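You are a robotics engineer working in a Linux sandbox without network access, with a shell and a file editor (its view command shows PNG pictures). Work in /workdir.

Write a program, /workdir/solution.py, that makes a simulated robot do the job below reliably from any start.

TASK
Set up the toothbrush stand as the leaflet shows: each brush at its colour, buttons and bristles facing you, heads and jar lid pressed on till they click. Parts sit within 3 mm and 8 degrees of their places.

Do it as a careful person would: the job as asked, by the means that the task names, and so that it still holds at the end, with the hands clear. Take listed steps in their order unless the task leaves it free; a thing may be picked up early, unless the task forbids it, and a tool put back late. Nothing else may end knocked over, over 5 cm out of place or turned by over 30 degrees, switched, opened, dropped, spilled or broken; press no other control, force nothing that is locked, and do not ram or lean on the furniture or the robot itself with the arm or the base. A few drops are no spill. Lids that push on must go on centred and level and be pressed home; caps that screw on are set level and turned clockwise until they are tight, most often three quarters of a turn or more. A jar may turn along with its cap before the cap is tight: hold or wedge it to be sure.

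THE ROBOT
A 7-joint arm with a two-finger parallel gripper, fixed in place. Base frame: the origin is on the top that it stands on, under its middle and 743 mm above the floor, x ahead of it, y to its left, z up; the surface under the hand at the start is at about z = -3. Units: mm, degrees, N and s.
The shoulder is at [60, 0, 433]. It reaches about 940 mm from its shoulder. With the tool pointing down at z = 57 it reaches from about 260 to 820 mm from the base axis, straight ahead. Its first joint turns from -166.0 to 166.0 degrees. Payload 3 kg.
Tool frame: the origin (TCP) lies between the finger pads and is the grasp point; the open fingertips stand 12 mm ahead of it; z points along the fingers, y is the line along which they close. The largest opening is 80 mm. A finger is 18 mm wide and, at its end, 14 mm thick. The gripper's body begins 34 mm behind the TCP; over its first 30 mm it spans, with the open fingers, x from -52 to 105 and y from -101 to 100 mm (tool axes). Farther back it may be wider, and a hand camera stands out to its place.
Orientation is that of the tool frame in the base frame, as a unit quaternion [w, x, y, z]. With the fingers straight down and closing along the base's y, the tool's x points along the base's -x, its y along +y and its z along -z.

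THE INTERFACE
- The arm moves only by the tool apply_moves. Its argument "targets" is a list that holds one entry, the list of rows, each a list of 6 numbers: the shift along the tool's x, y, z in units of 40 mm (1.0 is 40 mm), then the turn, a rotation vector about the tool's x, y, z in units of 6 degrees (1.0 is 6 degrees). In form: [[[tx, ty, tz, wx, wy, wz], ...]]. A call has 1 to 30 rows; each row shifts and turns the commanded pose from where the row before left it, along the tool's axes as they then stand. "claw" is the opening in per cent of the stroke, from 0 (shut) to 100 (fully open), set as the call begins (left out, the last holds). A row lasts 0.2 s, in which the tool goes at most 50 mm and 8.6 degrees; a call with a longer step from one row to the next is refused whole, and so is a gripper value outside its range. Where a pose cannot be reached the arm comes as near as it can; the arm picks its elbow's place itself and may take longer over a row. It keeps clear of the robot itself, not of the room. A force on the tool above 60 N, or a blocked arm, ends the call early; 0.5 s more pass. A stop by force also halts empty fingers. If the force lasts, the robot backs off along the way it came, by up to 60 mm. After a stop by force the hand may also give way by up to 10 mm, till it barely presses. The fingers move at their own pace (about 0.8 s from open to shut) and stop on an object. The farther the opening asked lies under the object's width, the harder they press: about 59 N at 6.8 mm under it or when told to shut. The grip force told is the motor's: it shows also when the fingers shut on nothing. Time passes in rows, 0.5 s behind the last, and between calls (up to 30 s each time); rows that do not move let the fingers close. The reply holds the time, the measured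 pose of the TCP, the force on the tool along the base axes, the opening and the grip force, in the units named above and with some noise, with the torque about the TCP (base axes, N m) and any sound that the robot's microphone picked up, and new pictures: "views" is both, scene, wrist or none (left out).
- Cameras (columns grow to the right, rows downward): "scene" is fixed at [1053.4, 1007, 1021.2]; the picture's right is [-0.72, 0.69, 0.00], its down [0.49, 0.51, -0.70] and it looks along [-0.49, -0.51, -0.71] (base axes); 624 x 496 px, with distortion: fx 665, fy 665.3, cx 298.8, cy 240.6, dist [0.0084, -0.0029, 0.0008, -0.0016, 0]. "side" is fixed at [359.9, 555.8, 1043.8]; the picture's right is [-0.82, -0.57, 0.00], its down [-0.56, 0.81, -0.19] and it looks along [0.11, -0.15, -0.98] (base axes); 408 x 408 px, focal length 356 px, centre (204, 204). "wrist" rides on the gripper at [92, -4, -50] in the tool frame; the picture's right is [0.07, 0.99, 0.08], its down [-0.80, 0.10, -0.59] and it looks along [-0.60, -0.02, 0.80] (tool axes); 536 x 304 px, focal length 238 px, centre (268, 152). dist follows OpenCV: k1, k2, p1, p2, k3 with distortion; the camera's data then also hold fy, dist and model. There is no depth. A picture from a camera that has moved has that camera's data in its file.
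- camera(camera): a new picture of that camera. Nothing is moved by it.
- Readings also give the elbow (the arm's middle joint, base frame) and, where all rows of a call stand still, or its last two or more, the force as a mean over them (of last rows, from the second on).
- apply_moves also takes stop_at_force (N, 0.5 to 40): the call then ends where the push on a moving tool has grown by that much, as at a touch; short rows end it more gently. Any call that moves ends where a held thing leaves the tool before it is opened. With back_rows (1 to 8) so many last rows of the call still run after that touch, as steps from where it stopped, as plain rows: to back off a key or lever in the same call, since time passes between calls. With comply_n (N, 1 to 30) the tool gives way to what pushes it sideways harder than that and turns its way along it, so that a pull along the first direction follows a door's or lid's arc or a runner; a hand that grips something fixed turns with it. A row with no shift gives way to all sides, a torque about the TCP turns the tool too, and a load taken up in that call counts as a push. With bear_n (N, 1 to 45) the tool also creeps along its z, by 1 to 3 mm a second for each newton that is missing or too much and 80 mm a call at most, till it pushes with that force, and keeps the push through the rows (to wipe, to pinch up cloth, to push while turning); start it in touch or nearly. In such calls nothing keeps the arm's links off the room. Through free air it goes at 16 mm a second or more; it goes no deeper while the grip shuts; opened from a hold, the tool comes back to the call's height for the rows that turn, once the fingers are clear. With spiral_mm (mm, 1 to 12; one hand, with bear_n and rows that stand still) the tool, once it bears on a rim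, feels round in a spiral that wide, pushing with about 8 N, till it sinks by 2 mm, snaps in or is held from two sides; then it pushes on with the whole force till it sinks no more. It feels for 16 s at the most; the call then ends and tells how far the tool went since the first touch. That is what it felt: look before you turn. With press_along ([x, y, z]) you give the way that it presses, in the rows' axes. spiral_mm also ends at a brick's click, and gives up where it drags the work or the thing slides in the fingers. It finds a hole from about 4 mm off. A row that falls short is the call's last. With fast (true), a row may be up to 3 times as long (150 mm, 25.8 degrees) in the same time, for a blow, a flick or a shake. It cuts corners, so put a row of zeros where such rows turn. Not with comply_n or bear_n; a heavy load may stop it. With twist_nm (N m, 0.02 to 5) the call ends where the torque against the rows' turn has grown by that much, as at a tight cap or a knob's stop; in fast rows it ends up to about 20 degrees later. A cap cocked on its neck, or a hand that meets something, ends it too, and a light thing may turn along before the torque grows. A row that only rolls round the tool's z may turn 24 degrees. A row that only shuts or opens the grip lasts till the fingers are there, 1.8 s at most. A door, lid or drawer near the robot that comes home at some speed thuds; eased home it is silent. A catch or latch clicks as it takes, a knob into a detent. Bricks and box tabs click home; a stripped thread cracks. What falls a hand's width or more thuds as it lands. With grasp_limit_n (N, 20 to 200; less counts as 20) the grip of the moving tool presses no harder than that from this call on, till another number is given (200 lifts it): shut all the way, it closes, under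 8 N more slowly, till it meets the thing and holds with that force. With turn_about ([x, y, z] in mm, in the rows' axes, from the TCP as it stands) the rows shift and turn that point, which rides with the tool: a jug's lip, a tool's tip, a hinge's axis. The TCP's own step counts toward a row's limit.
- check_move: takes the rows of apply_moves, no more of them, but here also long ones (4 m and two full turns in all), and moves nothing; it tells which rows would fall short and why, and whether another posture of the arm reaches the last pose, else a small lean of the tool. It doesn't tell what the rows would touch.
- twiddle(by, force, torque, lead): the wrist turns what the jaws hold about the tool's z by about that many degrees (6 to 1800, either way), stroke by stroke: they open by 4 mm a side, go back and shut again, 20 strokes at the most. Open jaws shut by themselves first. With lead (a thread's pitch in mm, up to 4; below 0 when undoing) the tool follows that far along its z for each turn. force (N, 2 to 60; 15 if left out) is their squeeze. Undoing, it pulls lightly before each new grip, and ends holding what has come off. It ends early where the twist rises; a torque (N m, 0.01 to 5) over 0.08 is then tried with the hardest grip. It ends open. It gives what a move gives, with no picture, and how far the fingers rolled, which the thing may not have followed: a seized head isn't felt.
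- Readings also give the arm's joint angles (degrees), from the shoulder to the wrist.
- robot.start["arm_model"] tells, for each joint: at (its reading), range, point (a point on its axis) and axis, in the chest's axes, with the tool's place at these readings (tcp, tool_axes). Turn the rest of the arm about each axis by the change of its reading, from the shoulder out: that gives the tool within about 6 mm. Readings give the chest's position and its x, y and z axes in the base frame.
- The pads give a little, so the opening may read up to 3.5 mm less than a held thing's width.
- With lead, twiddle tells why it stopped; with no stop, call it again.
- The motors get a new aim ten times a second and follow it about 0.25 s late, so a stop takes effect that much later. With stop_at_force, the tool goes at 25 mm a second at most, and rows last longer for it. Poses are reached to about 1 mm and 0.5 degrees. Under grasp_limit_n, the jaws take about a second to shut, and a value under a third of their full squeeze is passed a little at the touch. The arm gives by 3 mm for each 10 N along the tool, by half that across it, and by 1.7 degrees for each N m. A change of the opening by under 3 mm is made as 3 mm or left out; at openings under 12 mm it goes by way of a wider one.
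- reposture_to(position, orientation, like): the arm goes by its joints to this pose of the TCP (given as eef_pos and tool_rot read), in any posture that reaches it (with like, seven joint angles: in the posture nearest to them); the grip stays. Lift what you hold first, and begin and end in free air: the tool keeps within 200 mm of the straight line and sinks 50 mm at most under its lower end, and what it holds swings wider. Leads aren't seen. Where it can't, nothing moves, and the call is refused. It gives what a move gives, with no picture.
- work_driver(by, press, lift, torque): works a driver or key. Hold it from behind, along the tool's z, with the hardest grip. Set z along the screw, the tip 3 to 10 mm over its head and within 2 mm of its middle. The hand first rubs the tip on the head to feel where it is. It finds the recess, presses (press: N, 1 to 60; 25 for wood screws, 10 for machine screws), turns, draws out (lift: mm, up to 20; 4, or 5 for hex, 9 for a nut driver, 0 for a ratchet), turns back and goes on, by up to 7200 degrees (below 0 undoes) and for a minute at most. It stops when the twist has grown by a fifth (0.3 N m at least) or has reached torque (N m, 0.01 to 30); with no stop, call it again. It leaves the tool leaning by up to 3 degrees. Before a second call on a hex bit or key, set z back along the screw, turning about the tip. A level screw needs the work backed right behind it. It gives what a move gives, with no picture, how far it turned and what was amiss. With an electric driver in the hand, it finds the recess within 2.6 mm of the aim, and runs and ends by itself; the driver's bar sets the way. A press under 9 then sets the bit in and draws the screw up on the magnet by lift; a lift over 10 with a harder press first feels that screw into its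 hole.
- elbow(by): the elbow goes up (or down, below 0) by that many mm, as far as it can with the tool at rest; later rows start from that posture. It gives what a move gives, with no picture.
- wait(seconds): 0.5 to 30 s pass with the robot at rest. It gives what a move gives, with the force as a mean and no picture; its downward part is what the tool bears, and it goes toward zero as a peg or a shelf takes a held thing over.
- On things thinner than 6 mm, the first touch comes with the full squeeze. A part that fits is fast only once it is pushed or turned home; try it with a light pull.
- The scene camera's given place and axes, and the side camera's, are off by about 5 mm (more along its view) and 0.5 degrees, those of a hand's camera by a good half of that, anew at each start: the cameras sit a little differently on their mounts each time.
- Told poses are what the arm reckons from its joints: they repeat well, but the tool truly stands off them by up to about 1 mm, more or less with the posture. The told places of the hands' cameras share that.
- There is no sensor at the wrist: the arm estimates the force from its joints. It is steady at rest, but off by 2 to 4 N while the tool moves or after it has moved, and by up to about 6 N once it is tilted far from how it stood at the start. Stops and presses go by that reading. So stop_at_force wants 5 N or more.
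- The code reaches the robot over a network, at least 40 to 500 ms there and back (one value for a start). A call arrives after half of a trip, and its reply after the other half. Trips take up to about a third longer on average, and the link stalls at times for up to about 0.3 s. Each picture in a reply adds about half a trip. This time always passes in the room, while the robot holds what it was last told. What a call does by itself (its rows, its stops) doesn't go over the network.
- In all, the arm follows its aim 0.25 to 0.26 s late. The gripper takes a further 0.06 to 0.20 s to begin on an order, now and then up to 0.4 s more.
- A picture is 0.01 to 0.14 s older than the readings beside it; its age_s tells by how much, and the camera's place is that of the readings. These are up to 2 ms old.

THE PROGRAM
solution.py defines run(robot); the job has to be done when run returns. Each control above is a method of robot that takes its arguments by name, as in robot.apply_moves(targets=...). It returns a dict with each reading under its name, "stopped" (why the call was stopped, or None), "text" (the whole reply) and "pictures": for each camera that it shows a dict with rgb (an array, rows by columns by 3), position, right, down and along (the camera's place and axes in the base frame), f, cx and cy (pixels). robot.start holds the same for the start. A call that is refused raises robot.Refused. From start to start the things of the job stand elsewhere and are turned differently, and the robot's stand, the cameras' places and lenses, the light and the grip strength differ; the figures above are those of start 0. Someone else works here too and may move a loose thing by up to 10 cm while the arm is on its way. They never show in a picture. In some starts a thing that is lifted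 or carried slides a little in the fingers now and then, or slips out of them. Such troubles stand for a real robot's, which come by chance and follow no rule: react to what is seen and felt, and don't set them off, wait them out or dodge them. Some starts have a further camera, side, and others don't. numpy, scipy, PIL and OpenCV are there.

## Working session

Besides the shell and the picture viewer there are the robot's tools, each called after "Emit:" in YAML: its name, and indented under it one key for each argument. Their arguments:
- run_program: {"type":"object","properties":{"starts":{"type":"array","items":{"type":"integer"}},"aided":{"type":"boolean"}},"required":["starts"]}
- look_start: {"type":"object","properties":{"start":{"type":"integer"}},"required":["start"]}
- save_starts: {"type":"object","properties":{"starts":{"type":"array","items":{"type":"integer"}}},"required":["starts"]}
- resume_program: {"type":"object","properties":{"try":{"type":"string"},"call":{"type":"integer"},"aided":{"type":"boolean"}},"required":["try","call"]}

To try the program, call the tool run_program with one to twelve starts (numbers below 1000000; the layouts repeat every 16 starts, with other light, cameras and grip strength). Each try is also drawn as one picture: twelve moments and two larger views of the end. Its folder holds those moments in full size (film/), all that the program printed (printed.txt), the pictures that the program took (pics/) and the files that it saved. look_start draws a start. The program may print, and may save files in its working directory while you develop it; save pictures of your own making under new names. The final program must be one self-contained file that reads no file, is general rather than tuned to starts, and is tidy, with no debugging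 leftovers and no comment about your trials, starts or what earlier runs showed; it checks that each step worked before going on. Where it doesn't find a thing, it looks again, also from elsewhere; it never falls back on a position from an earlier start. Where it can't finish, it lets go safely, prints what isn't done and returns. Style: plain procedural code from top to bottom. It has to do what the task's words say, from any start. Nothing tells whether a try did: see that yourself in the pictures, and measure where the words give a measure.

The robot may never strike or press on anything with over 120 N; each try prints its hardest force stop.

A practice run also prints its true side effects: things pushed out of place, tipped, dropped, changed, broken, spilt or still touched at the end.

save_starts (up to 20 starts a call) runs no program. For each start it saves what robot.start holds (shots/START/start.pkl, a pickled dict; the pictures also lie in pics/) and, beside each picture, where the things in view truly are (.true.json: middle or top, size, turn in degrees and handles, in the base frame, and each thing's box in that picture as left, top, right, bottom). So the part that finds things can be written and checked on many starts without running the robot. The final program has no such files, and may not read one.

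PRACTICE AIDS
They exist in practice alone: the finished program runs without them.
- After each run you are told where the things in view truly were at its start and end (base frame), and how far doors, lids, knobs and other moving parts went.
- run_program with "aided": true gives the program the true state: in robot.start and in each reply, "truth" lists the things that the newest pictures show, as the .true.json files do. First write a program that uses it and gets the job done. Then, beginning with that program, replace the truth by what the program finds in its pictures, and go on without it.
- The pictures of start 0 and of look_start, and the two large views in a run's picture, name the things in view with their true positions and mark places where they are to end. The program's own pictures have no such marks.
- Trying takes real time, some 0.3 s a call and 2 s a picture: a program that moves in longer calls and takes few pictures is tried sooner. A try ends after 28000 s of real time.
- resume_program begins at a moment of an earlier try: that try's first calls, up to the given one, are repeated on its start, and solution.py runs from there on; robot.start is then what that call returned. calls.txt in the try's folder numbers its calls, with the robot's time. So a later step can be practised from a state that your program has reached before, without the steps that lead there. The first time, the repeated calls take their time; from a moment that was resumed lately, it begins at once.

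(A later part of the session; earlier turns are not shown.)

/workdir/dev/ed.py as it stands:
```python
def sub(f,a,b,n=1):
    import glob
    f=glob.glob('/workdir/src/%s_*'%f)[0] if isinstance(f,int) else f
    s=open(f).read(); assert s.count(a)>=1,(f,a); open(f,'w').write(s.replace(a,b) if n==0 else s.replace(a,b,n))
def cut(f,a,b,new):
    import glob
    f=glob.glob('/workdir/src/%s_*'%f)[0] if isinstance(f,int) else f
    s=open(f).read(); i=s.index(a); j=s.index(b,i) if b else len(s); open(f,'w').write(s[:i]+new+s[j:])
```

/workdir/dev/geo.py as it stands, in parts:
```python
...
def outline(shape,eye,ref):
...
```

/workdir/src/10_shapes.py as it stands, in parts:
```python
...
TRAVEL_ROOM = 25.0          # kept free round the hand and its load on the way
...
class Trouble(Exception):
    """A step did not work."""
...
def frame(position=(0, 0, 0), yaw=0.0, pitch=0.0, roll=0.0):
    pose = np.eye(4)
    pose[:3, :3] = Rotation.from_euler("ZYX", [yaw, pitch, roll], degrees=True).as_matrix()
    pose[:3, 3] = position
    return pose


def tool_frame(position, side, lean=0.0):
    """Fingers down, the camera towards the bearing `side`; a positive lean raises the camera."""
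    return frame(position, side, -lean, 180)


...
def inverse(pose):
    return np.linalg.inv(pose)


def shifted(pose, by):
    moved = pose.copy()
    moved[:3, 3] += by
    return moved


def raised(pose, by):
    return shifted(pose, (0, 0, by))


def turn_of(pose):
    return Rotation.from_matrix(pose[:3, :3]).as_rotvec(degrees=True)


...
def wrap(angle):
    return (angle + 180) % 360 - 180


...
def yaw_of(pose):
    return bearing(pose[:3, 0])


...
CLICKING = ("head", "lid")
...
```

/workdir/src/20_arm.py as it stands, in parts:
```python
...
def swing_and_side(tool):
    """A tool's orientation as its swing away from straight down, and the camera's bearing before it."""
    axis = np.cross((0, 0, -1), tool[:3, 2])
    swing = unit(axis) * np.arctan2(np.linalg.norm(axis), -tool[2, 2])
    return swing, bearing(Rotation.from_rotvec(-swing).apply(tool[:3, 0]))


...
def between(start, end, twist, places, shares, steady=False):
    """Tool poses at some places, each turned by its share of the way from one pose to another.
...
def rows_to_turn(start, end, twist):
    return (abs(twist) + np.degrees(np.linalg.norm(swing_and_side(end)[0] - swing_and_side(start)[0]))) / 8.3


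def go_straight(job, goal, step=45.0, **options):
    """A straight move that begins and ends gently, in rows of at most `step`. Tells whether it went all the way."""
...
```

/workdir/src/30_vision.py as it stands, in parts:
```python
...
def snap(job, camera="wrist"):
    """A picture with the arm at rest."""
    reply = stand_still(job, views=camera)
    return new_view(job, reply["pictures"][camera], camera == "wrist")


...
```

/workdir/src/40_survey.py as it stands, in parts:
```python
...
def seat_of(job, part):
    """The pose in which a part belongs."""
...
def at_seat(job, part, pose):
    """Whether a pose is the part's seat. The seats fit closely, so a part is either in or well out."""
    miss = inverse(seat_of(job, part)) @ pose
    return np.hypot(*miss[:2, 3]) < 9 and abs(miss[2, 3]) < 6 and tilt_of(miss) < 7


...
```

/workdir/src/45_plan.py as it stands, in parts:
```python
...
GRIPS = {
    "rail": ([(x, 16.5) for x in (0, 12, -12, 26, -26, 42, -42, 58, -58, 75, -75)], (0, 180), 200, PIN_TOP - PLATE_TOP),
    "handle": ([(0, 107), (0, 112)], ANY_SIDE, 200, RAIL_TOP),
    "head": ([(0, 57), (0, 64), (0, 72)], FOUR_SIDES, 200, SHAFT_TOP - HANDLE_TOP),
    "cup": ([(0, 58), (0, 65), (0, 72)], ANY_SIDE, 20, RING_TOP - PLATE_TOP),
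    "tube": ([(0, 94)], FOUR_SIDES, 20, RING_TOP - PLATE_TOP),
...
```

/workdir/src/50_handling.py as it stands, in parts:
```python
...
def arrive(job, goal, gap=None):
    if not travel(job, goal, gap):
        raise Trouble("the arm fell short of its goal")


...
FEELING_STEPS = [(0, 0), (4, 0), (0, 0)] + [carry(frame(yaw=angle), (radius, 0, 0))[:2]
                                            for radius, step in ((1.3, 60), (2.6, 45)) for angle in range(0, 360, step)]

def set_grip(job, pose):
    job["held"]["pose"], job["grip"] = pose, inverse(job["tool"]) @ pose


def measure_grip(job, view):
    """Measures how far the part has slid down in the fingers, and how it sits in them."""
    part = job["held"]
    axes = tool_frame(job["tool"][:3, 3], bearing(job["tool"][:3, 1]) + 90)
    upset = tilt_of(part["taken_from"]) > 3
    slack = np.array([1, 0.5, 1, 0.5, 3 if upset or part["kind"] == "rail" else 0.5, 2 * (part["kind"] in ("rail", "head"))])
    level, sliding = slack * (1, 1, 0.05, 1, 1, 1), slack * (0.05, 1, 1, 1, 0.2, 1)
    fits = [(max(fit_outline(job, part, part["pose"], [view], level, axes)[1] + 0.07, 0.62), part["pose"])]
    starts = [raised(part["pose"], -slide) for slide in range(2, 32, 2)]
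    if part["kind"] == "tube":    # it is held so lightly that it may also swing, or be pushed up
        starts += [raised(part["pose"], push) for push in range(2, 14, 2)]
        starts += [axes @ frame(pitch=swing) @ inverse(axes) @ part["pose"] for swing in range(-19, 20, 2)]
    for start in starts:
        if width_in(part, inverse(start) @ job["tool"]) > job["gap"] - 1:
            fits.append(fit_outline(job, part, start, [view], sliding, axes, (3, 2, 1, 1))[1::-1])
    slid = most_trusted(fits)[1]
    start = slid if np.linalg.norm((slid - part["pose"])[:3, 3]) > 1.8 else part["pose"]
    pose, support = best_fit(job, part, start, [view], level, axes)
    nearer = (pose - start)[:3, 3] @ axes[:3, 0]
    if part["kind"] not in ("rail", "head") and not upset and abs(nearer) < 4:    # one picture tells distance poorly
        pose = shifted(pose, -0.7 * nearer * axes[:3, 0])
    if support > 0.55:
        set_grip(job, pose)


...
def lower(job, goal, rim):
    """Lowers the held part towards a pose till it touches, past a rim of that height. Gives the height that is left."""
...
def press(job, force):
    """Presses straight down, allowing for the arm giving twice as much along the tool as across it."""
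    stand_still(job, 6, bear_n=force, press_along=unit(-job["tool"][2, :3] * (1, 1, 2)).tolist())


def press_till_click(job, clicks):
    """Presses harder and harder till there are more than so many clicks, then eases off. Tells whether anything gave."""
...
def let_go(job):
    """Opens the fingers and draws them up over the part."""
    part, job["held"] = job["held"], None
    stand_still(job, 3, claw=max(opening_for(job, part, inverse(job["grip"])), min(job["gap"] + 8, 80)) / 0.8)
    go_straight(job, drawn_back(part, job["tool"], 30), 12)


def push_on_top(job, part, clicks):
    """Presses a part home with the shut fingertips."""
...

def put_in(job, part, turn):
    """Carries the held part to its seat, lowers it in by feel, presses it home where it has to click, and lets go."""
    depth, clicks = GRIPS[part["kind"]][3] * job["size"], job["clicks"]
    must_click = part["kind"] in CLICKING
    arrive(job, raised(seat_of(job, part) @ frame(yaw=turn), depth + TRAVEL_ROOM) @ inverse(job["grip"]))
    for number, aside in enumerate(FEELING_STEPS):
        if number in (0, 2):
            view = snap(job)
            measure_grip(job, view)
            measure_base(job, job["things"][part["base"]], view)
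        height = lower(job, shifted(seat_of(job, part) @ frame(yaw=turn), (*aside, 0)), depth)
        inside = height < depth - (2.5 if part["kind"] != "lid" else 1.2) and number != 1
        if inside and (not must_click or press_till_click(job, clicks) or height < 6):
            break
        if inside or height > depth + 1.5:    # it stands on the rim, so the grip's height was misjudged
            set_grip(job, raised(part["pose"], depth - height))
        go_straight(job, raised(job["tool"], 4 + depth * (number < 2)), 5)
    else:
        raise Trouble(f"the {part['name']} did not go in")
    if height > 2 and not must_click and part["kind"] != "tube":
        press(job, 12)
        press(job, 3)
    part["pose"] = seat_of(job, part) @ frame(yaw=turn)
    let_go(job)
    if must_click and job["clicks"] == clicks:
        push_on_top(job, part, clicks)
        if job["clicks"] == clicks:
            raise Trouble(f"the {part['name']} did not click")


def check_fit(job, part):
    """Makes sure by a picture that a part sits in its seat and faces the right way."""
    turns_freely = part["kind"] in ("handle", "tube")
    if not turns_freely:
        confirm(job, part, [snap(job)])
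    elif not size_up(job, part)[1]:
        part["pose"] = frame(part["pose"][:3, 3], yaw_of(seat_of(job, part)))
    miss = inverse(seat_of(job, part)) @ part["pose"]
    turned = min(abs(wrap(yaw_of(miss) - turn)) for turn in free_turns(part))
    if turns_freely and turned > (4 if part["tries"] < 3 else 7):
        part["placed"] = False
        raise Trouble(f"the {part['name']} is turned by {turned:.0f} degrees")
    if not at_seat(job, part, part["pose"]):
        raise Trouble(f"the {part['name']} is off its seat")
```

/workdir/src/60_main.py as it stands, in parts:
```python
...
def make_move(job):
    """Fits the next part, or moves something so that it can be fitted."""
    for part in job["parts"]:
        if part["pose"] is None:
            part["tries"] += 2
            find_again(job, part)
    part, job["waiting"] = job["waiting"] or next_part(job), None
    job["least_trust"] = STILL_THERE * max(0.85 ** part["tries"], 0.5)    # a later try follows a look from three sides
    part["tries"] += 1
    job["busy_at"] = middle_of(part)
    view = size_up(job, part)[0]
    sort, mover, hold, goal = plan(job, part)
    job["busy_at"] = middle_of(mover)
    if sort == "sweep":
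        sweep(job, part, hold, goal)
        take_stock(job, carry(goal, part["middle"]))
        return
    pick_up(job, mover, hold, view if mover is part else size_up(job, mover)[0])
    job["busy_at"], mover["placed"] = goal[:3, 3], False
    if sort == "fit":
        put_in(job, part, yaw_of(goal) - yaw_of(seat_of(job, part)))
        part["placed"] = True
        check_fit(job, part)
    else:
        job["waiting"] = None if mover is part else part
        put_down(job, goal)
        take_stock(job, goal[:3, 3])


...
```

```bash
cd /workdir && cat src/40_survey*; cat dev/hook.py; cat dev/common.py; cat dev/ed.py; cat sh.sh
```

```text
# ---------------------------------------------------------------- the survey

def new_job(robot):
    job = {"robot": robot, "clicks": 0, "held": None, "waiting": None, "grip": None, "table": 0.0, "size": 1.0,
           "camera_error": np.eye(4), "parts": [], "holes": {},
           "floor": np.full(table_grid((0, 0), MAP_REACH, 0, MAP_CELL).shape[:2], LEAFLET_HEIGHT + 40, np.float32),
           "things": {"robot": new_thing("robot", ROBOT_MOUNT, np.eye(4), spacing=14)}}
    note(job, robot.start)
    job["first_tool"] = job["tool"]
    job["shoulder"] = np.add(robot.start["chest position"], robot.start["arm_model"]["point"][0])
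    job["mount"] = inverse(job["tool"]) @ new_view(job, robot.start["pictures"]["wrist"], True)["told"]
    job["hand"] = new_thing("hand", hand_shape(job["mount"][:3, 3]), spacing=11)
    return job


def new_parts(job):
    """The loose parts in the leaflet's order, each with the name of what it goes on."""
    listed = [("rail", "white", "stand")] + [("handle", colour, "rail") for colour in BRUSH_COLOURS]
    listed += [("head", colour, colour + " handle") for colour in BRUSH_COLOURS]
    listed += [("cup", "teal", "stand"), ("tube", "pink", "stand"), ("timer", "orange", "stand"),
               ("jar", "white", "stand"), ("lid", "bamboo", "jar")]
    parts = []
    for kind, colour, base in listed:
        name = f"{colour} {kind}" if colour in BRUSH_COLOURS else kind
        part = new_thing(name, resized(SHAPES[kind], job["size"]), None, kind, colour)
        points, normals, paints = surface_of(part["shape"], 2.0)
        chosen = np.random.default_rng(0).permutation(np.flatnonzero([p in ("own", "inside", "white") for p in paints]))[:260]
        part.update(base=base, samples=(points[chosen], normals[chosen], paints[chosen]), placed=False, tries=0,
                    tried=[], last_place=None)
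        job["things"][name] = part
        parts.append(part)
    return parts


def outward_at(job, place):
    return bearing(place - job["shoulder"])


def look_at(job, target, side, slant, distance):
    """A picture of a point, from as near the wished bearing, slant and distance as the arm can get."""
    changes = product(range(-170, 181, 10), (0, 12, -12, 24), (0, 50, 110), (0, 25, -25, 50, -50))
    changes = sorted(changes, key=lambda change: np.abs(change) @ (1, 1.5, 0.4, 0.35))
    cloud = obstacles(job)
    for first in range(0, len(changes), 120):
        tools = np.array([view_pose(job, target, side + a, slant + b, distance + c, d) for a, b, c, d in changes[first:first + 120]])
        angles, spare = postures(job, tools)
        height = np.minimum(above_floor(job, carry_all(tools, job["hand"]["cloud"])).min(axis=1), tools[:, 2, 3] - job["table"] - 160)
        for tool in tools[(spare > 7) & (arm_room(job, angles, cloud) > 15) & (height > TRAVEL_ROOM)]:
            if room_round(finger_shapes(80) + job["hand"]["shape"], tool, cloud) >= TRAVEL_ROOM:
                travel(job, tool, 80)
                return snap(job)
    raise Trouble("no pose for a picture is in reach")


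def spot_leaflet(job, views, places):
    """The leaflet: a slab through the features that lie in one steep plane, with its sides where edges run up that plane."""
    heights = places[:, 2] - job["table"]
    places = places[(heights > 25) & (heights < LEAFLET_HEIGHT)]
    best = places[:0]
    for a, b, c in np.random.default_rng(0).choice(places, (600, 3)) if len(places) else ():
        normal = unit(np.cross(b - a, c - a))
        inside = places[np.abs((places - a) @ normal) < 5]
        if 0.3 < abs(normal[2]) < 0.7 and len(inside) > len(best):
            best = inside
    if len(best) < 15:
        return None
    middle = best.mean(axis=0)
    back = np.linalg.svd(best - middle, full_matrices=False)[2][2]
    back *= -np.sign(back[2])
    pose = frame(middle, bearing(back) - 90, 0, np.degrees(np.arcsin(back[2])))
    pose = pose @ frame((0, 0, (job["table"] - middle[2]) / pose[2, 2]))
    across = np.arange(-460, 461, 2)
    grid = carry(pose, [[(x, 0, z) for x in across] for z in range(4, 170, 2)])
    upright = edge_field(views, grid)[..., 0].mean(axis=0)
    lines = np.array([np.interp(across + side * LEAFLET_WIDTH / 2, across, upright) for side in (-1, 0, 1)])
    match = (lines.sum(axis=0) + lines.min(axis=0)) * (np.abs(across) < LEAFLET_WIDTH / 2)
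    shape = [block(0, LEAFLET_HEIGHT / pose[2, 2], LEAFLET_WIDTH / 2 + (6 if match.max() > 1 else 150), 2)]
    return new_thing("leaflet", shape, pose @ frame((across[match.argmax()], 0, 0)), spacing=10)


def survey_stand(job):
    """Finds the stand, the table's height, the parts' size and the leaflet, from above all that may be there."""
    scene = new_view(job, job["robot"].start["pictures"]["scene"], False)
    eye, along = scene["pose"][:3, 3], scene["pose"][:3, 2]
    middle = eye - along * eye[2] / along[2]
    pose, match = match_from_above([scene], SHAPES["stand"], middle, 350, 0)
    views = []
    for turn in (0, 30, -30):
        target = pose[:3, 3] if match > 0.35 else middle
        for side, slant in ((100, 13), (170, -7), (240, 3), (305, 18), (365, 6)):
            views.append(look_at(job, target, outward_at(job, target) + side + turn, slant, 420))
        places = calibrate(job, views)
        pose, match = match_from_above(views, SHAPES["stand"], target, 350, 0)
        stand = new_thing("stand", SHAPES["stand"])
        pose, support, job["size"] = fit_outline(job, stand, pose, views, (5, 5, 8, 0, 0, 3, 4),
                                                 reaches=(5, 4, 3, 3, 2, 2, 1.5, 1))
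        job["table"] = pose[2, 3]
        leaflet = spot_leaflet(job, views, places)
        if support > 0.4 and leaflet:
            job["things"]["stand"] = new_thing("stand", resized(SHAPES["stand"], job["size"]), pose, "stand")
            job["things"]["leaflet"], job["floor"][:] = leaflet, job["table"] + BOARD_TOP
            return views
    raise Trouble("the stand and its leaflet were not found")


def search_all(job, parts, views, middle, reach):
    """Looks for standing parts, the large ones first. Gives those that were not found."""
    parts = sorted(parts, key=lambda part: -np.prod(part["high"] - part["low"]))
    trusts = {}
    for part in parts:
        part["pose"] = None
    for part in parts + parts:
        if trusts.get(part["name"], 0) < SURE:
            trusts[part["name"]], part["pose"] = search(job, part, views, middle, reach)
    return [part for part in parts if trusts[part["name"]] < FOUND]


def map_table(job, views):
    """Maps the floor under the parts with the boards and their collars, the table's edge, and the bare level spots."""
    grid = table_grid((0, 0), MAP_REACH, job["table"] + BOARD_TOP / 2, MAP_CELL)
    shown = np.array([pick_out(free_pixels(view, others(job)), project(view, grid)) > 0.99 for view in views])
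    colours = np.sort(np.where(shown[..., None], [pick_out(view["rgb"], project(view, grid)) for view in views], 255), axis=0)
    colours = np.log(np.take_along_axis(colours, shown.sum(axis=0)[None, ..., None] // 2, axis=0)[0] + 5.0)

    def round_about(things, radius):
        under = np.zeros(grid.shape[:2], np.uint8)
        for thing in things:
            under[cells(carry(thing["pose"], thing["cloud"]))] = 1
        return cv2.dilate(under, disc(radius)) > 0

    def unlikeness(sample):
        change = colours - np.median(colours[sample & shown.any(axis=0)], axis=0)
        return np.maximum(np.ptp(change, axis=2) / 0.22, np.abs(change.mean(axis=2)) / 0.6)

    def same_surface(sample, limit):
        alike = np.uint8((unlikeness(sample) < limit) & shown.any(axis=0))
        regions = cv2.connectedComponents(cv2.morphologyEx(alike, cv2.MORPH_OPEN, disc(5)), connectivity=4)[1]
        counts = np.bincount(regions[sample & (regions > 0)])
        return np.isin(regions, np.flatnonzero(counts > 0.06 * counts.sum()))

    wood = round_about([job["things"]["stand"]], 30)
    bare = same_surface(wood, 1)
    job["floor"][:] = job["table"]
    for brushes in (True, False):
        parts = [part for part in job["parts"] if part["pose"] is not None and (part["colour"] in BRUSH_COLOURS) == brushes
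                 and part["pose"][2, 3] > job["table"] + BOARD_TOP / 2]
        if parts:
            felt = same_surface(round_about(parts, 20), np.minimum(0.6 * unlikeness(wood), 1))
            felt = felt & round_about(parts, 170) | round_about(parts, 0)
            middle, (width, length), angle = cv2.minAreaRect(cv2.findNonZero(np.uint8(felt)))
            corners = cv2.boxPoints((middle, (width + 3, length + 3), angle)).round().astype(np.int32)
            cv2.fillConvexPoly(job["floor"], corners, job["table"] + BOARD_TOP * job["size"])
    bare |= job["floor"] > job["table"] + 1
    top = cv2.fillConvexPoly(np.uint8(bare), cv2.convexHull(cv2.findNonZero(np.uint8(bare))), 1)
    job["inland"] = cv2.distanceTransform(top, cv2.DIST_L2, 5) * MAP_CELL
    pegs = round_about([part for part in others(job) if part["kind"] == "head"], 40)
    level = cv2.morphologyEx(job["floor"], cv2.MORPH_GRADIENT, disc(32)) < 1
    good = (level & ~pegs & (cv2.erode(np.uint8(bare), disc(32)) > 0) & (job["inland"] > 55))[::6, ::6]
    job["spots"] = np.dstack([grid[..., :2], job["floor"]])[::6, ::6][good]


def survey(job):
    """Finds the stand and all the parts, calibrates the hand camera on the way, and maps the table."""
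    views = survey_stand(job)
    stand, scene = job["things"]["stand"], snap(job, "scene")
    middle = stand["pose"][:3, 3]
    job["grey"] = {"wrist": stand_grey(job, views), "scene": stand_grey(job, [scene])}
    parts = new_parts(job)
    search_all(job, parts, views + [scene], middle, TABLE_REACH)
    for brushes in (True, False):
        places = [carry(part["pose"], part["middle"]) for part in parts
                  if part["pose"] is not None and (part["colour"] in BRUSH_COLOURS) == brushes]
        for side, slant in ((295, 20), (210, 15), (110, 20)) if places else ():
            target = np.median(places, axis=0)
            views.append(look_at(job, target, outward_at(job, target) + side, slant, 300))
        for side, slant in ((130, 3), (230, 23)) if brushes else ():
            views.append(look_at(job, middle, outward_at(job, middle) + side, slant, 270))
    calibrate(job, views)
    pose, _, factor = fit_outline(job, stand, stand["pose"], views, (2, 2, 3, 0, 0, 1, 2))
    job["size"], job["table"] = job["size"] * factor, pose[2, 3]
    job["things"]["stand"] = new_thing("stand", resized(SHAPES["stand"], job["size"]), pose, "stand")
    job["parts"] = new_parts(job)
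    for part in search_all(job, job["parts"], views, middle, TABLE_REACH):
        part["pose"], part["last_place"] = None, middle if part["pose"] is None else part["pose"][:3, 3]
    map_table(job, views)
    for part in job["parts"]:
        if part["kind"] == "handle" and part["pose"] is not None:
            guess_button(job, part, views)
            name = part["colour"] + " collar"
            job["things"][name] = new_thing(name, resized(COLLAR, job["size"]), part["pose"])


# ---------------------------------------------------------------- keeping track

def standing(part):
    return tilt_of(part["pose"]) < STANDING_TILT


def middle_of(thing):
    return carry(thing["pose"], thing["middle"])


def seat_of(job, part):
    """The pose in which a part belongs."""
    if part["kind"] == "handle":
        at = job["holes"][part["colour"]], HOLE_Y, 0
    elif part["kind"] in RINGS:
        at = RINGS[part["kind"]][0], RING_Y, PLATE_TOP
    else:
        at = {"rail": (0, PIN_Y, PLATE_TOP), "head": (0, 0, HANDLE_TOP), "lid": (0, 0, JAR_TOP - LID_PLUG)}[part["kind"]]
    place = carry(job["things"][part["base"]]["pose"], np.multiply(at, job["size"]))
    return frame(place, yaw_of(job["things"]["stand"]["pose"]))


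def free_turns(part):
    """The turns about its own axis after which a part sits just as well."""
    return {"rail": (0,), "handle": (0,), "head": (0,), "tube": (0, 180)}.get(part["kind"], ANY_SIDE)


def at_seat(job, part, pose):
    """Whether a pose is the part's seat. The seats fit closely, so a part is either in or well out."""
    miss = inverse(seat_of(job, part)) @ pose
    return np.hypot(*miss[:2, 3]) < 9 and abs(miss[2, 3]) < 6 and tilt_of(miss) < 7


def in_plain_sight(job, thing, view):
    points = carry(thing["pose"], thing["cloud"][::len(thing["cloud"]) // 60])
    shown = pick_out(open_pixels(view), project(view, points)) > 0
    return np.mean(shown & ~hidden(others(job, thing), points, view["pose"][:3, 3])) > 0.6


def measure_again(job, part, views):
    """A part's trust and pose near where it was. It takes two pictures to tell height and tilt, three for its way round."""
    free = 0.1 if len(views) < 2 else 0.3 if tilt_of(part["pose"]) < 2 and len(views) < 3 else 2
    slack = 2, 2, free, free, free, 4 * (LOOKS[part["kind"]][2] > 0 or not standing(part))
    poses = ways_round(part, part["pose"], False) if len(views) > 2 and not part["placed"] else [part["pose"]]
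    return most_trusted(measure(job, part, views, [pose], None, slack, True) for pose in poses)


def move_stand(job, pose):
    """Notes a new pose of the stand, and so of all that is fitted on it."""
    stand = job["things"]["stand"]
    for thing in [part for part in job["parts"] if part["placed"]] + [stand]:
        thing["pose"] = pose @ inverse(stand["pose"]) @ thing["pose"]


def take_stock(job, place):
    """Looks at a place from three sides, and notes how the things there stand or lie now."""
    views = [look_at(job, place, outward_at(job, place) + side, slant, 320) for side, slant in ((300, 32), (190, 15), (70, 32))]
    stand = job["things"]["stand"]
    if np.linalg.norm(stand["pose"][:3, 3] - place) < 150:
        starts = stand["pose"], match_from_above(views, stand["shape"], place, 200, job["table"])[0]
        move_stand(job, most_trusted(best_fit(job, stand, pose, views, (3, 3, 0, 0, 0, 2))[::-1] for pose in starts)[1])
    doubtful = []
    for part in sorted(job["parts"], key=lambda part: -np.prod(part["high"] - part["low"])):
        if part["pose"] is None:
            doubtful.append((part, (0.0, None)))
        elif sum(in_plain_sight(job, part, view) for view in views) > 1 and np.linalg.norm(middle_of(part) - place) < 260:
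            part["last_place"], found = middle_of(part), measure_again(job, part, views)
            if found[0] > SURE and not part["placed"]:
                part["pose"] = found[1]
            elif not (found[0] > STILL_THERE and part["placed"] and at_seat(job, part, found[1])):
                doubtful.append((part, found))
                part["pose"] = part["pose"] if part["placed"] else None
    for part, found in doubtful:
        trust, pose = most_trusted([found, search(job, part, views, place, 280)])
        if job["things"][part["base"]].get("placed", True):
            seats = [raised(seat, height) for seat in ways_round(part, seat_of(job, part), False) for height in (0, 6, 12)]
            trust, pose = most_trusted([(trust, pose), measure(job, part, views, seats, None, (3, 3, 3, 3, 3, 6))])
        if trust < SURE or part["kind"] in ("cup", "jar", "lid", "rail"):
            trust, pose = most_trusted([(trust + 0.04, pose), search(job, part, views, place, 280, True)])
        if trust > SURE and not at_seat(job, part, pose) if part["placed"] else trust > FOUND:
            part["pose"] = pose if part["kind"] != "timer" else max(ways_round(part, pose, True), key=lambda way: way[2, 2])
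            if part["kind"] == "handle":
                guess_button(job, part, views)
    for part in job["parts"]:
        if part["placed"] and not (job["things"][part["base"]].get("placed", True) and at_seat(job, part, part["pose"])):
            part["placed"] = False
            if part["kind"] in CLICKING:    # what has clicked on is not pulled off again
                part["tries"] = MOST_TRIES


def find_again(job, part):
    """Looks for a lost part: first round its last place, then wherever its colour shows on the table."""
    take_stock(job, part["last_place"])
    if part["pose"] is None:
        stand = job["things"]["stand"]["pose"]
        places = [carry(frame(stand[:3, 3], yaw_of(job["things"]["leaflet"]["pose"])), (x, 0, 0)) for x in (-330, 0, 330)]
        views = [look_at(job, place, outward_at(job, place) + side, 10, 480) for place in places for side in (100, 280)]
        views.append(snap(job, "scene"))
        for place in colour_patches(job, part, views, stand[:3, 3], TABLE_REACH, [job["table"] + 15]):
            if part["pose"] is None and np.linalg.norm(place - job["shoulder"]) < 980:
                take_stock(job, place)
    if part["pose"] is None:
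        raise Trouble(f"the {part['name']} was not found")


# ================= dev hook
import pickle as _pk, time as _tm, traceback as _tb, copy as _cp
np.set_printoptions(precision=2,suppress=True,linewidth=220)
_L=[]; _V=[]; _T={}; _J=[None]; _N=[0]; _D=[0]; _S=[]; _TX=[]
_TN={'rail':'white brush rail','cup':'teal rinsing cup','tube':'pink toothpaste tube','timer':'orange sand timer','jar':'white floss pick jar','lid':'bamboo jar lid','stand':'toothbrush stand'}
for _c in BRUSH_COLOURS:
    for _k in ('handle','head'): _TN[f'{_c} {_k}']=f'{_c} toothbrush {_k}'
def _f(a):
    if isinstance(a,dict): return a.get('name') or ('v%s'%a.get('n') if 'rgb' in a else 'job')
    if isinstance(a,np.ndarray) and a.shape==(4,4):
        if a[2,2]<-0.3: sw,sd=swing_and_side(a); return 'T[%.1f %.1f %.1f s%.1f l%.1f]'%(*a[:3,3],sd,np.degrees(np.linalg.norm(sw)))
        return 'P[%.1f %.1f %.1f y%.1f t%.1f]'%(*a[:3,3],yaw_of(a),tilt_of(a))
    if isinstance(a,(list,tuple)): return '('+' '.join(_f(x) for x in a[:7])+')'
    if isinstance(a,(float,np.floating)): return '%.2f'%a
    return str(a)[:60]
def _log(s): _L.append('%4d %s%s'%(_N[0],'  '*_D[0],s))
def _tr(n):
    t=_T.get(_TN.get(n)); return '' if not t else ' TRUE[%g %g %g y%g t%g]'%(*t['centre'][:2],t['foot_top_z'][0],t['yaw'],t.get('tilt',0))
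def _state(job):
    s={k:_cp.deepcopy(v) for k,v in job.items() if k not in ('robot','things','hand','held','reply','parts','views','floor','inland','spots')}
    s.update({k:job[k] for k in ('floor','inland','spots') if k in job}); s['reply']={k:v for k,v in job['reply'].items() if k not in('pictures','truth')}; _J[0]=job
    s['held']=job['held'] and job['held']['name']
    s['things']={n:{k:_cp.deepcopy(v) for k,v in t.items() if k not in (('cloud','samples','views') if n=='leaflet' else ('cloud','samples','shape','low','high','middle','views'))} for n,t in job['things'].items()}
    return s
def _wrap(name,quiet=False):
    fn=globals().get(name)
    if fn is None: return
    def w(*a,**k):
        _log(name+' '+' '.join(_f(x) for x in a[1:])+(' '+_f(a[1]['pose']) if len(a)>1 and isinstance(a[1],dict) and 'name' in a[1] else '')); at=len(_L); _D[0]+=1; t=_tm.process_time()
        if name in('pick_up','put_in','make_move','plan','take_stock','put_down'): _S.append((name,_f(a[1]) if len(a)>1 else '',_N[0],_state(a[0])))
        try: r=fn(*a,**k)
        except Exception as e: _log('!! '+repr(e)); raise
        finally: _D[0]-=1
        tail=' -> '+_f(r)+(' '+_f(a[1]['pose'])+_tr(a[1]['name']) if len(a)>1 and isinstance(a[1],dict) and 'name' in a[1] and not quiet else '')+(' %.0fs'%(_tm.process_time()-t) if _tm.process_time()-t>2 else '')
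        if at==len(_L): _L[-1]+=tail
        else: _log('/'+name+tail)
        return r
    globals()[name]=w
class _R:
    def __init__(s,r): s._r=r; s.start=r.start; s.Refused=r.Refused
    def __getattr__(s,n):
        def call(**k):
            r=getattr(s._r,n)(**k); _N[0]+=1
            for t in r.get('truth') or []: _T[t['name']]=t
            snd=[l for l in r['text'].split('\n') if any(x in l for x in ('sound','click','snap','thud','heard','spiral','felt','sank'))]
            _log('. %s n%d %s p%s F%s gap%.1f g%.0f %s %s'%(n[:5],len(k.get('targets',[[]])[0]),' '.join(f'{a}={_f(b)}' for a,b in k.items() if a!='targets'),np.array(r['eef_pos']),np.array(r['ft_force']),r['finger_gap'],r['grip_force'],(r['stopped'] or '')[:46],' '.join(snd))+(' q%s'%np.round(r['joint angles']).astype(int) if 'views' in k else ''))
            if r['stopped'] and 'as much as' not in r['stopped']: _TX.append(r['text'])
            return r
        return call
_snap=snap
def snap(job,*a,**k):
    v=_snap(job,*a,**k); v['n']=len(_V); _V.append((v,_state(job),dict(_T),_N[0])); _L[-1]+=' =v%d'%v['n']; return v
for _n in 'survey_stand survey next_part find_again plan size_up pick_up put_in fit_button put_down sweep sweep_move take_stock check_fit push_on_top aside_move back_off measure_grip lower'.split(): _wrap(_n)
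_best_fit=best_fit
def best_fit(job,thing,pose,views,*a,**k):
    r=_best_fit(job,thing,pose,views,*a,**k)
    if len(views)<3: _log('fit %s %s %s -> %s %.2f%s'%(thing['name'],_f(views),_f(pose),_f(r[0]),r[1],_tr(thing['name'])))
    return r
_search=search
def search(job,part,views,*a,**k):
    r=_search(job,part,views,*a,**k); _log('search %s %d views %s -> %s%s'%(part['name'],len(views),_f(a[1:]),_f(r),_tr(part['name']))); return r
_measure_again=measure_again
def measure_again(job,part,views):
    r=_measure_again(job,part,views)
    if len(views)>2 or r[0]<.6: _log('again %s %s -> %s%s'%(part['name'],_f(views),_f(r),_tr(part['name'])))
    return r
def _judge():
    job=_J[0]; t=_T.get(_TN['stand'])
    if not t or not job or not job['holes']: return
    def tp(n): t=_T[_TN[n]]; return frame((*t['centre'][:2],t['foot_top_z'][0]),t['yaw'])
    for n in _TN: job['things'][n]['pose']=tp(n)
    bad=[]; w=np.zeros(4)
    for p in job['parts']:
        m=inverse(seat_of(job,p))@p['pose']
        e=np.array([np.hypot(m[0,3],m[1,3]+2.2*(p['kind']=='head')),abs(m[2,3]),min(abs(wrap(yaw_of(m)-x)) for x in free_turns(p))*(len(free_turns(p))<3),_T[_TN[p['name']]].get('tilt',0)]); w=np.maximum(w,e)
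        if (e>(2.5,1.6,5,3)).any(): bad.append('%s %s'%(p['name'],e.round(1)))
    print('WORST xy,z,yaw,tilt',w.round(1),*bad)
_run=run
def run(robot):
    for t in robot.start.get('truth') or []: _T[t['name']]=t
    try: _run(_R(robot))
    except Exception: print(_tb.format_exc()[-200:]); _log(_tb.format_exc())
    open('texts.txt','w').write('\n\n'.join(_TX))
    open('log.txt','w').write('\n'.join(_L)+'\n')
    _pk.dump(dict(start=robot.start,states=_S,views=[({k:v[k] for k in ('rgb','told','on_hand','pose','tool','gap','focal','centre','n')},s,t,n) for v,s,t,n in _V]),open('rec.pkl','wb'))
    _judge()
    print('calls',_N[0],'pics',len(_V),'cpu',round(_tm.process_time()))
import sys,pickle,glob,time,types,os
os.environ.setdefault('OMP_NUM_THREADS','1'); os.environ.setdefault('OPENBLAS_NUM_THREADS','1')
for f in sorted(glob.glob('/workdir/src/[1-9]*.py')): exec(compile(open(f).read(),f,'exec'))
np.set_printoptions(precision=2,suppress=True,linewidth=190)
TN={'rail':'white brush rail','cup':'teal rinsing cup','tube':'pink toothpaste tube','timer':'orange sand timer','jar':'white floss pick jar','lid':'bamboo jar lid','stand':'toothbrush stand'}
for c in BRUSH_COLOURS:
    for k in ('handle','head'): TN[f'{c} {k}']=f'{c} toothbrush {k}'
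def tpose(T,n):
    t=T[TN[n]]; return frame((*t['centre'][:2],t['foot_top_z'][0]),t['yaw'])
def load(f):
    d=pickle.load(open(f,'rb')); job=new_job(types.SimpleNamespace(start=d['start']))
    return d,job
SURV=sorted(glob.glob('/workdir/runs/00[56]_*/survey.pkl'))
def load2(f):
    d,job=load(f); job['size']=d['size']; job['table']=job['floor'][:]=d['stand'][2,3]
    job['things']['stand']=new_thing('stand',resized(SHAPES['stand'],d['size']),d['stand'],'stand')
    if 'leaflet' in d: job['things']['leaflet']=d['leaflet']
    job['grey']={'wrist':stand_grey(job,d['views']),'scene':stand_grey(job,d['scenes'])}
    return d,job,new_parts(job)
def overlay(job,th,pose,v,size=300):
    P,_=visible_outline(job,th,pose,v); allp=project(v,carry(pose,th['cloud'])); allp=np.clip(allp,0,v['rgb'].shape[1::-1])
    lo,hi=allp.min(0),allp.max(0); c=(lo+hi)/2; k=size/((hi-lo).max()+16); sg=-1 if v['on_hand'] else 1
    M=np.array([[sg*k,0,size/2-sg*k*c[0]],[0,sg*k,size/2-sg*k*c[1]]])
    m=cv2.warpAffine(np.ascontiguousarray(v['rgb'][...,::-1]),M,(size,size),flags=cv2.INTER_CUBIC); m=(255*(m/255.)**.75).astype(np.uint8)
    for p in project(v,carry(pose,P))@M[:,:2].T+M[:,2]: cv2.circle(m,tuple(np.round(p*8).astype(int)),5,(255,255,0),-1,cv2.LINE_AA,3)
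    return m
def sheet(O,n,f='/workdir/v/a.png'):
    O=list(O)+[0*O[0]]*(-len(O)%n); cv2.imwrite(f,np.vstack([np.hstack(O[i:i+n]) for i in range(0,len(O),n)]))
def rec(run):
    return pickle.load(open(f'/workdir/runs/{run}/rec.pkl','rb'))
def job_at(R,state):
    import copy
    job=new_job(types.SimpleNamespace(start=R['start'])); T=state['things']
    job.update(copy.deepcopy({k:v for k,v in state.items() if k!='things'}))
    if 'leaflet' in T: job['things']['leaflet']=new_thing('leaflet',T['leaflet']['shape'],spacing=10)
    if 'stand' in T: job['things']['stand']=new_thing('stand',resized(SHAPES['stand'],job['size']),None,'stand')
    job['parts']=new_parts(job)
    for n in T:
        if 'collar' in n: job['things'][n]=new_thing(n,resized(COLLAR,job['size']))
    for n,t in T.items():
        if n in job['things']: job['things'][n].update(copy.deepcopy(t))
    job['held']=job['held'] and job['things'][job['held']]
    return job
def at(R,n):
    v,s,T,call=R['views'][n]; return dict(v),job_at(R,s),T
def show(v,k=1.0,txt=''):
    m=np.ascontiguousarray(v['rgb'][::-1,::-1,::-1] if v['on_hand'] else v['rgb'][...,::-1]); m=cv2.resize(m,(int(536*k),int(304*k)),interpolation=cv2.INTER_CUBIC); m=(255*(m/255.)**.8).astype(np.uint8); cv2.putText(m,txt or 'v%d'%v['n'],(3,15),0,.5,(255,255,255)); return m
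def crop(v,pts,size=260,txt=''):
    allp=np.clip(project(v,pts),0,v['rgb'].shape[1::-1]); lo,hi=allp.min(0),allp.max(0); c=(lo+hi)/2; k=size/((hi-lo).max()+16); sg=-1 if v['on_hand'] else 1
    M=np.array([[sg*k,0,size/2-sg*k*c[0]],[0,sg*k,size/2-sg*k*c[1]]])
    m=cv2.warpAffine(np.ascontiguousarray(v['rgb'][...,::-1]),M,(size,size),flags=cv2.INTER_CUBIC); m=(255*(m/255.)**.8).astype(np.uint8); cv2.putText(m,txt,(3,14),0,.45,(255,255,255)); return m
def fix_leaflet(R,job):
    V=[dict(x[0]) for x in R['views'][:5] if x[0]['on_hand']]
    pairs,rays=matched_features(V); miss,places,st=crossings(np.array([v['pose'] for v in V]),pairs,rays)
    job['things']['leaflet']=spot_leaflet(job,V,places[(np.abs(miss)*238<.7)&(st>.15)])
def sub(f,a,b,n=1):
    import glob
    f=glob.glob('/workdir/src/%s_*'%f)[0] if isinstance(f,int) else f
    s=open(f).read(); assert s.count(a)>=1,(f,a); open(f,'w').write(s.replace(a,b) if n==0 else s.replace(a,b,n))
def cut(f,a,b,new):
    import glob
    f=glob.glob('/workdir/src/%s_*'%f)[0] if isinstance(f,int) else f
    s=open(f).read(); i=s.index(a); j=s.index(b,i) if b else len(s); open(f,'w').write(s[:i]+new+s[j:])
#!/bin/sh
# sh.sh run fromcall tocall [grep] [width]
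awk -v a=$2 -v b=$3 '$1>=a&&$1<=b' /workdir/runs/$1/log.txt | sed 's/ apply / /; s/stop_at_force/saf/; s/grasp_limit_n/gl/; s/views=wrist/pic/; s/press_along=([^)]*)//; s/: the force on the tool.*//; s/  */ /g; s/ P\[[^]]*\] TRUE/ TRUE/; s/claw=100.00//' | grep -E "${4:-.}" | cut -c1-${5:-160}
```

```bash
cd /workdir && cat > /tmp/e1.py <<'EOF'
exec(open('dev/ed.py').read())
sub(40,'''"camera_error": np.eye(4), "parts": [], "holes": {},''','''"camera_error": np.eye(4), "parts": [], "holes": {}, "squash": 0.0,''')
sub(50,'''    """Measures how far the part has slid down in the fingers, and how it sits in them."""''','''    """Measures how far the part has slid in the fingers, and how it sits in them. Gives the outline's support."""''')
sub(50,'''        set_grip(job, pose)


def measure_base''','''        set_grip(job, pose)
    return support


def measure_base''')
cut(50,'def put_in(','def check_fit','''def take_aim(job, part):
    """Measures the held part and what it goes on in one picture. Gives the support of the part's outline."""
    view = snap(job)
    support = measure_grip(job, view)
    measure_base(job, job["things"][part["base"]], view)
    return support


def lower_by_feel(job, part, turn, depth):
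    """Lowers a part till it is felt to be in its seat, and presses it home. Tells whether it went in."""
    clicks, must_click = job["clicks"], part["kind"] in CLICKING
    for number, aside in enumerate(FEELING_STEPS):
        if number in (0, 2):
            take_aim(job, part)
        height = lower(job, shifted(seat_of(job, part) @ turn, (*aside, 0)), depth)
        inside = height < depth - (2.5 if part["kind"] != "lid" else 1.2) and number != 1
        if inside and (not must_click or press_till_click(job, clicks) or height < 6):
            for force in (12, 3) if height > 2 and not must_click else ():
                press(job, force)
            return True
        if inside or height > depth + 1.5:    # it stands on the rim, so the grip's height was misjudged
            set_grip(job, raised(part["pose"], depth - height))
        go_straight(job, raised(job["tool"], 4 + depth * (number < 2)), 5)
    return False


def lower_by_sight(job, part, turn, depth):
    """Lowers a part that is held too lightly for a touch to be felt. Tells whether a picture shows it in its seat."""
    for _ in range(3):
        support = take_aim(job, part)
        lower(job, seat_of(job, part) @ turn, depth)
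        if measure_grip(job, snap(job)) > 0.7 * support and at_seat(job, part, part["pose"]):
            return True
        go_straight(job, raised(job["tool"], depth + TRAVEL_ROOM), 5)
    return False


def put_in(job, part, turn):
    """Carries the held part to its seat, lowers it in, presses it home where it has to click, and lets go."""
    depth, clicks = GRIPS[part["kind"]][3] * job["size"], job["clicks"]
    arrive(job, raised(seat_of(job, part) @ turn, depth + TRAVEL_ROOM) @ inverse(job["grip"]))
    if not (lower_by_sight if part["kind"] == "tube" else lower_by_feel)(job, part, turn, depth):
        raise Trouble(f"the {part['name']} did not go in")
    part["pose"] = seat_of(job, part) @ turn
    let_go(job)
    if part["kind"] in CLICKING and job["clicks"] == clicks:
        push_on_top(job, part, clicks)
        if job["clicks"] == clicks:
            raise Trouble(f"the {part['name']} did not click")


''')
sub(60,'''put_in(job, part, yaw_of(goal) - yaw_of(seat_of(job, part)))''','''put_in(job, part, frame(yaw=yaw_of(goal) - yaw_of(seat_of(job, part))))''')
EOF
python /tmp/e1.py; ls runs | tail -30; cat dev/drops.py; cat > /tmp/t_steady.py <<'EOF'
exec(open('/workdir/dev/common.py').read())
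rng=np.random.default_rng(0); worst=0
for i in range(3000):
    a=tool_frame((0,0,0),rng.uniform(-180,180),rng.uniform(-60,60))@frame(roll=rng.normal()*5); b=tool_frame((0,0,0),rng.uniform(-180,180),rng.uniform(-60,60))
    if i%2: b=frame(yaw=rng.uniform(-180,180))@a
    tw=wrap(swing_and_side(b)[1]-swing_and_side(a)[1])
    if rng.random()<.3: tw-=360*np.sign(tw)
    n=int(np.ceil(rows_to_turn(a,b,tw))); sh=np.linspace(0,1,n+1)
    for st in (False,True):
        P=between(a,b,tw,np.zeros((n+1,3)),sh,st)
        assert np.allclose(P[0],a,atol=1e-6) and np.allclose(P[-1],b,atol=1e-6),(st,)
        m=max(np.linalg.norm(turn_of(inverse(p)@q)) for p,q in zip(P,P[1:]))
        if m>worst: worst=m; print(st,i%2,round(tw),round(m,2))
EOF
python /tmp/t_steady.py
```

```text
019_start62
019_start63
020_start35
021_start61
021_start63
021_start64
021_start65
021_start66
021_start69
021_start71
021_start74
022_start55
022_start7
022_start71
023_start7
023_start71
024_start55
024_start71
025_start55
025_start7
025_start71
026_start7
026_start71
027_start7
027_start71
028_start7
028_start71
029_start4
029_start7
029_start71


_follow=follow; _DR={}
def follow(job,path,**o):
    if not _DR:
        rng=np.random.default_rng(int(abs(np.sum(job['robot'].start['pictures']['scene']['position']))*10)+_SEED)
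        _DR['rng']=rng
        for k in rng.choice(_KINDS,_COUNT,replace=False): _DR[k.rstrip('2')+('2' if k.rstrip('2') in _DR else '')]=rng.uniform(.15,.95)
    p=job['held']; k=p and next((k for k in (p['kind'],p['kind']+'2') if k in _DR),None)
    if k and p['tries']==1 and np.linalg.norm(path[-1][:2,3]-job['tool'][:2,3])>90 and (len(left_of_step(job))==1 or p['kind'] not in('handle','head') or _DR['rng'].random()<.4):
        n=max(int(len(path)*_DR.pop(k))-1,1); _follow(job,path[:n],**o); print('DROP',p['name'],p['pose'][:3,3].round())
        _follow(job,[job['tool']@inverse(path[n-1])@q for q in path[n:n+2]],claw=min(100,(job['gap']+14)/.8)); stand_still(job,3)
    return _follow(job,path,**o)
_SEED=2; _COUNT=2; _KINDS='handle handle2 head head2 tube timer jar lid cup rail'.split()
False 0 137 7.22
True 0 137 7.56
False 1 -331 7.8
False 0 -163 8.13
True 0 -163 8.14
False 1 131 8.19
False 1 352 8.19
False 1 -337 8.22
True 0 184 8.88
True 0 -178 9.21
True 0 -182 9.41
```

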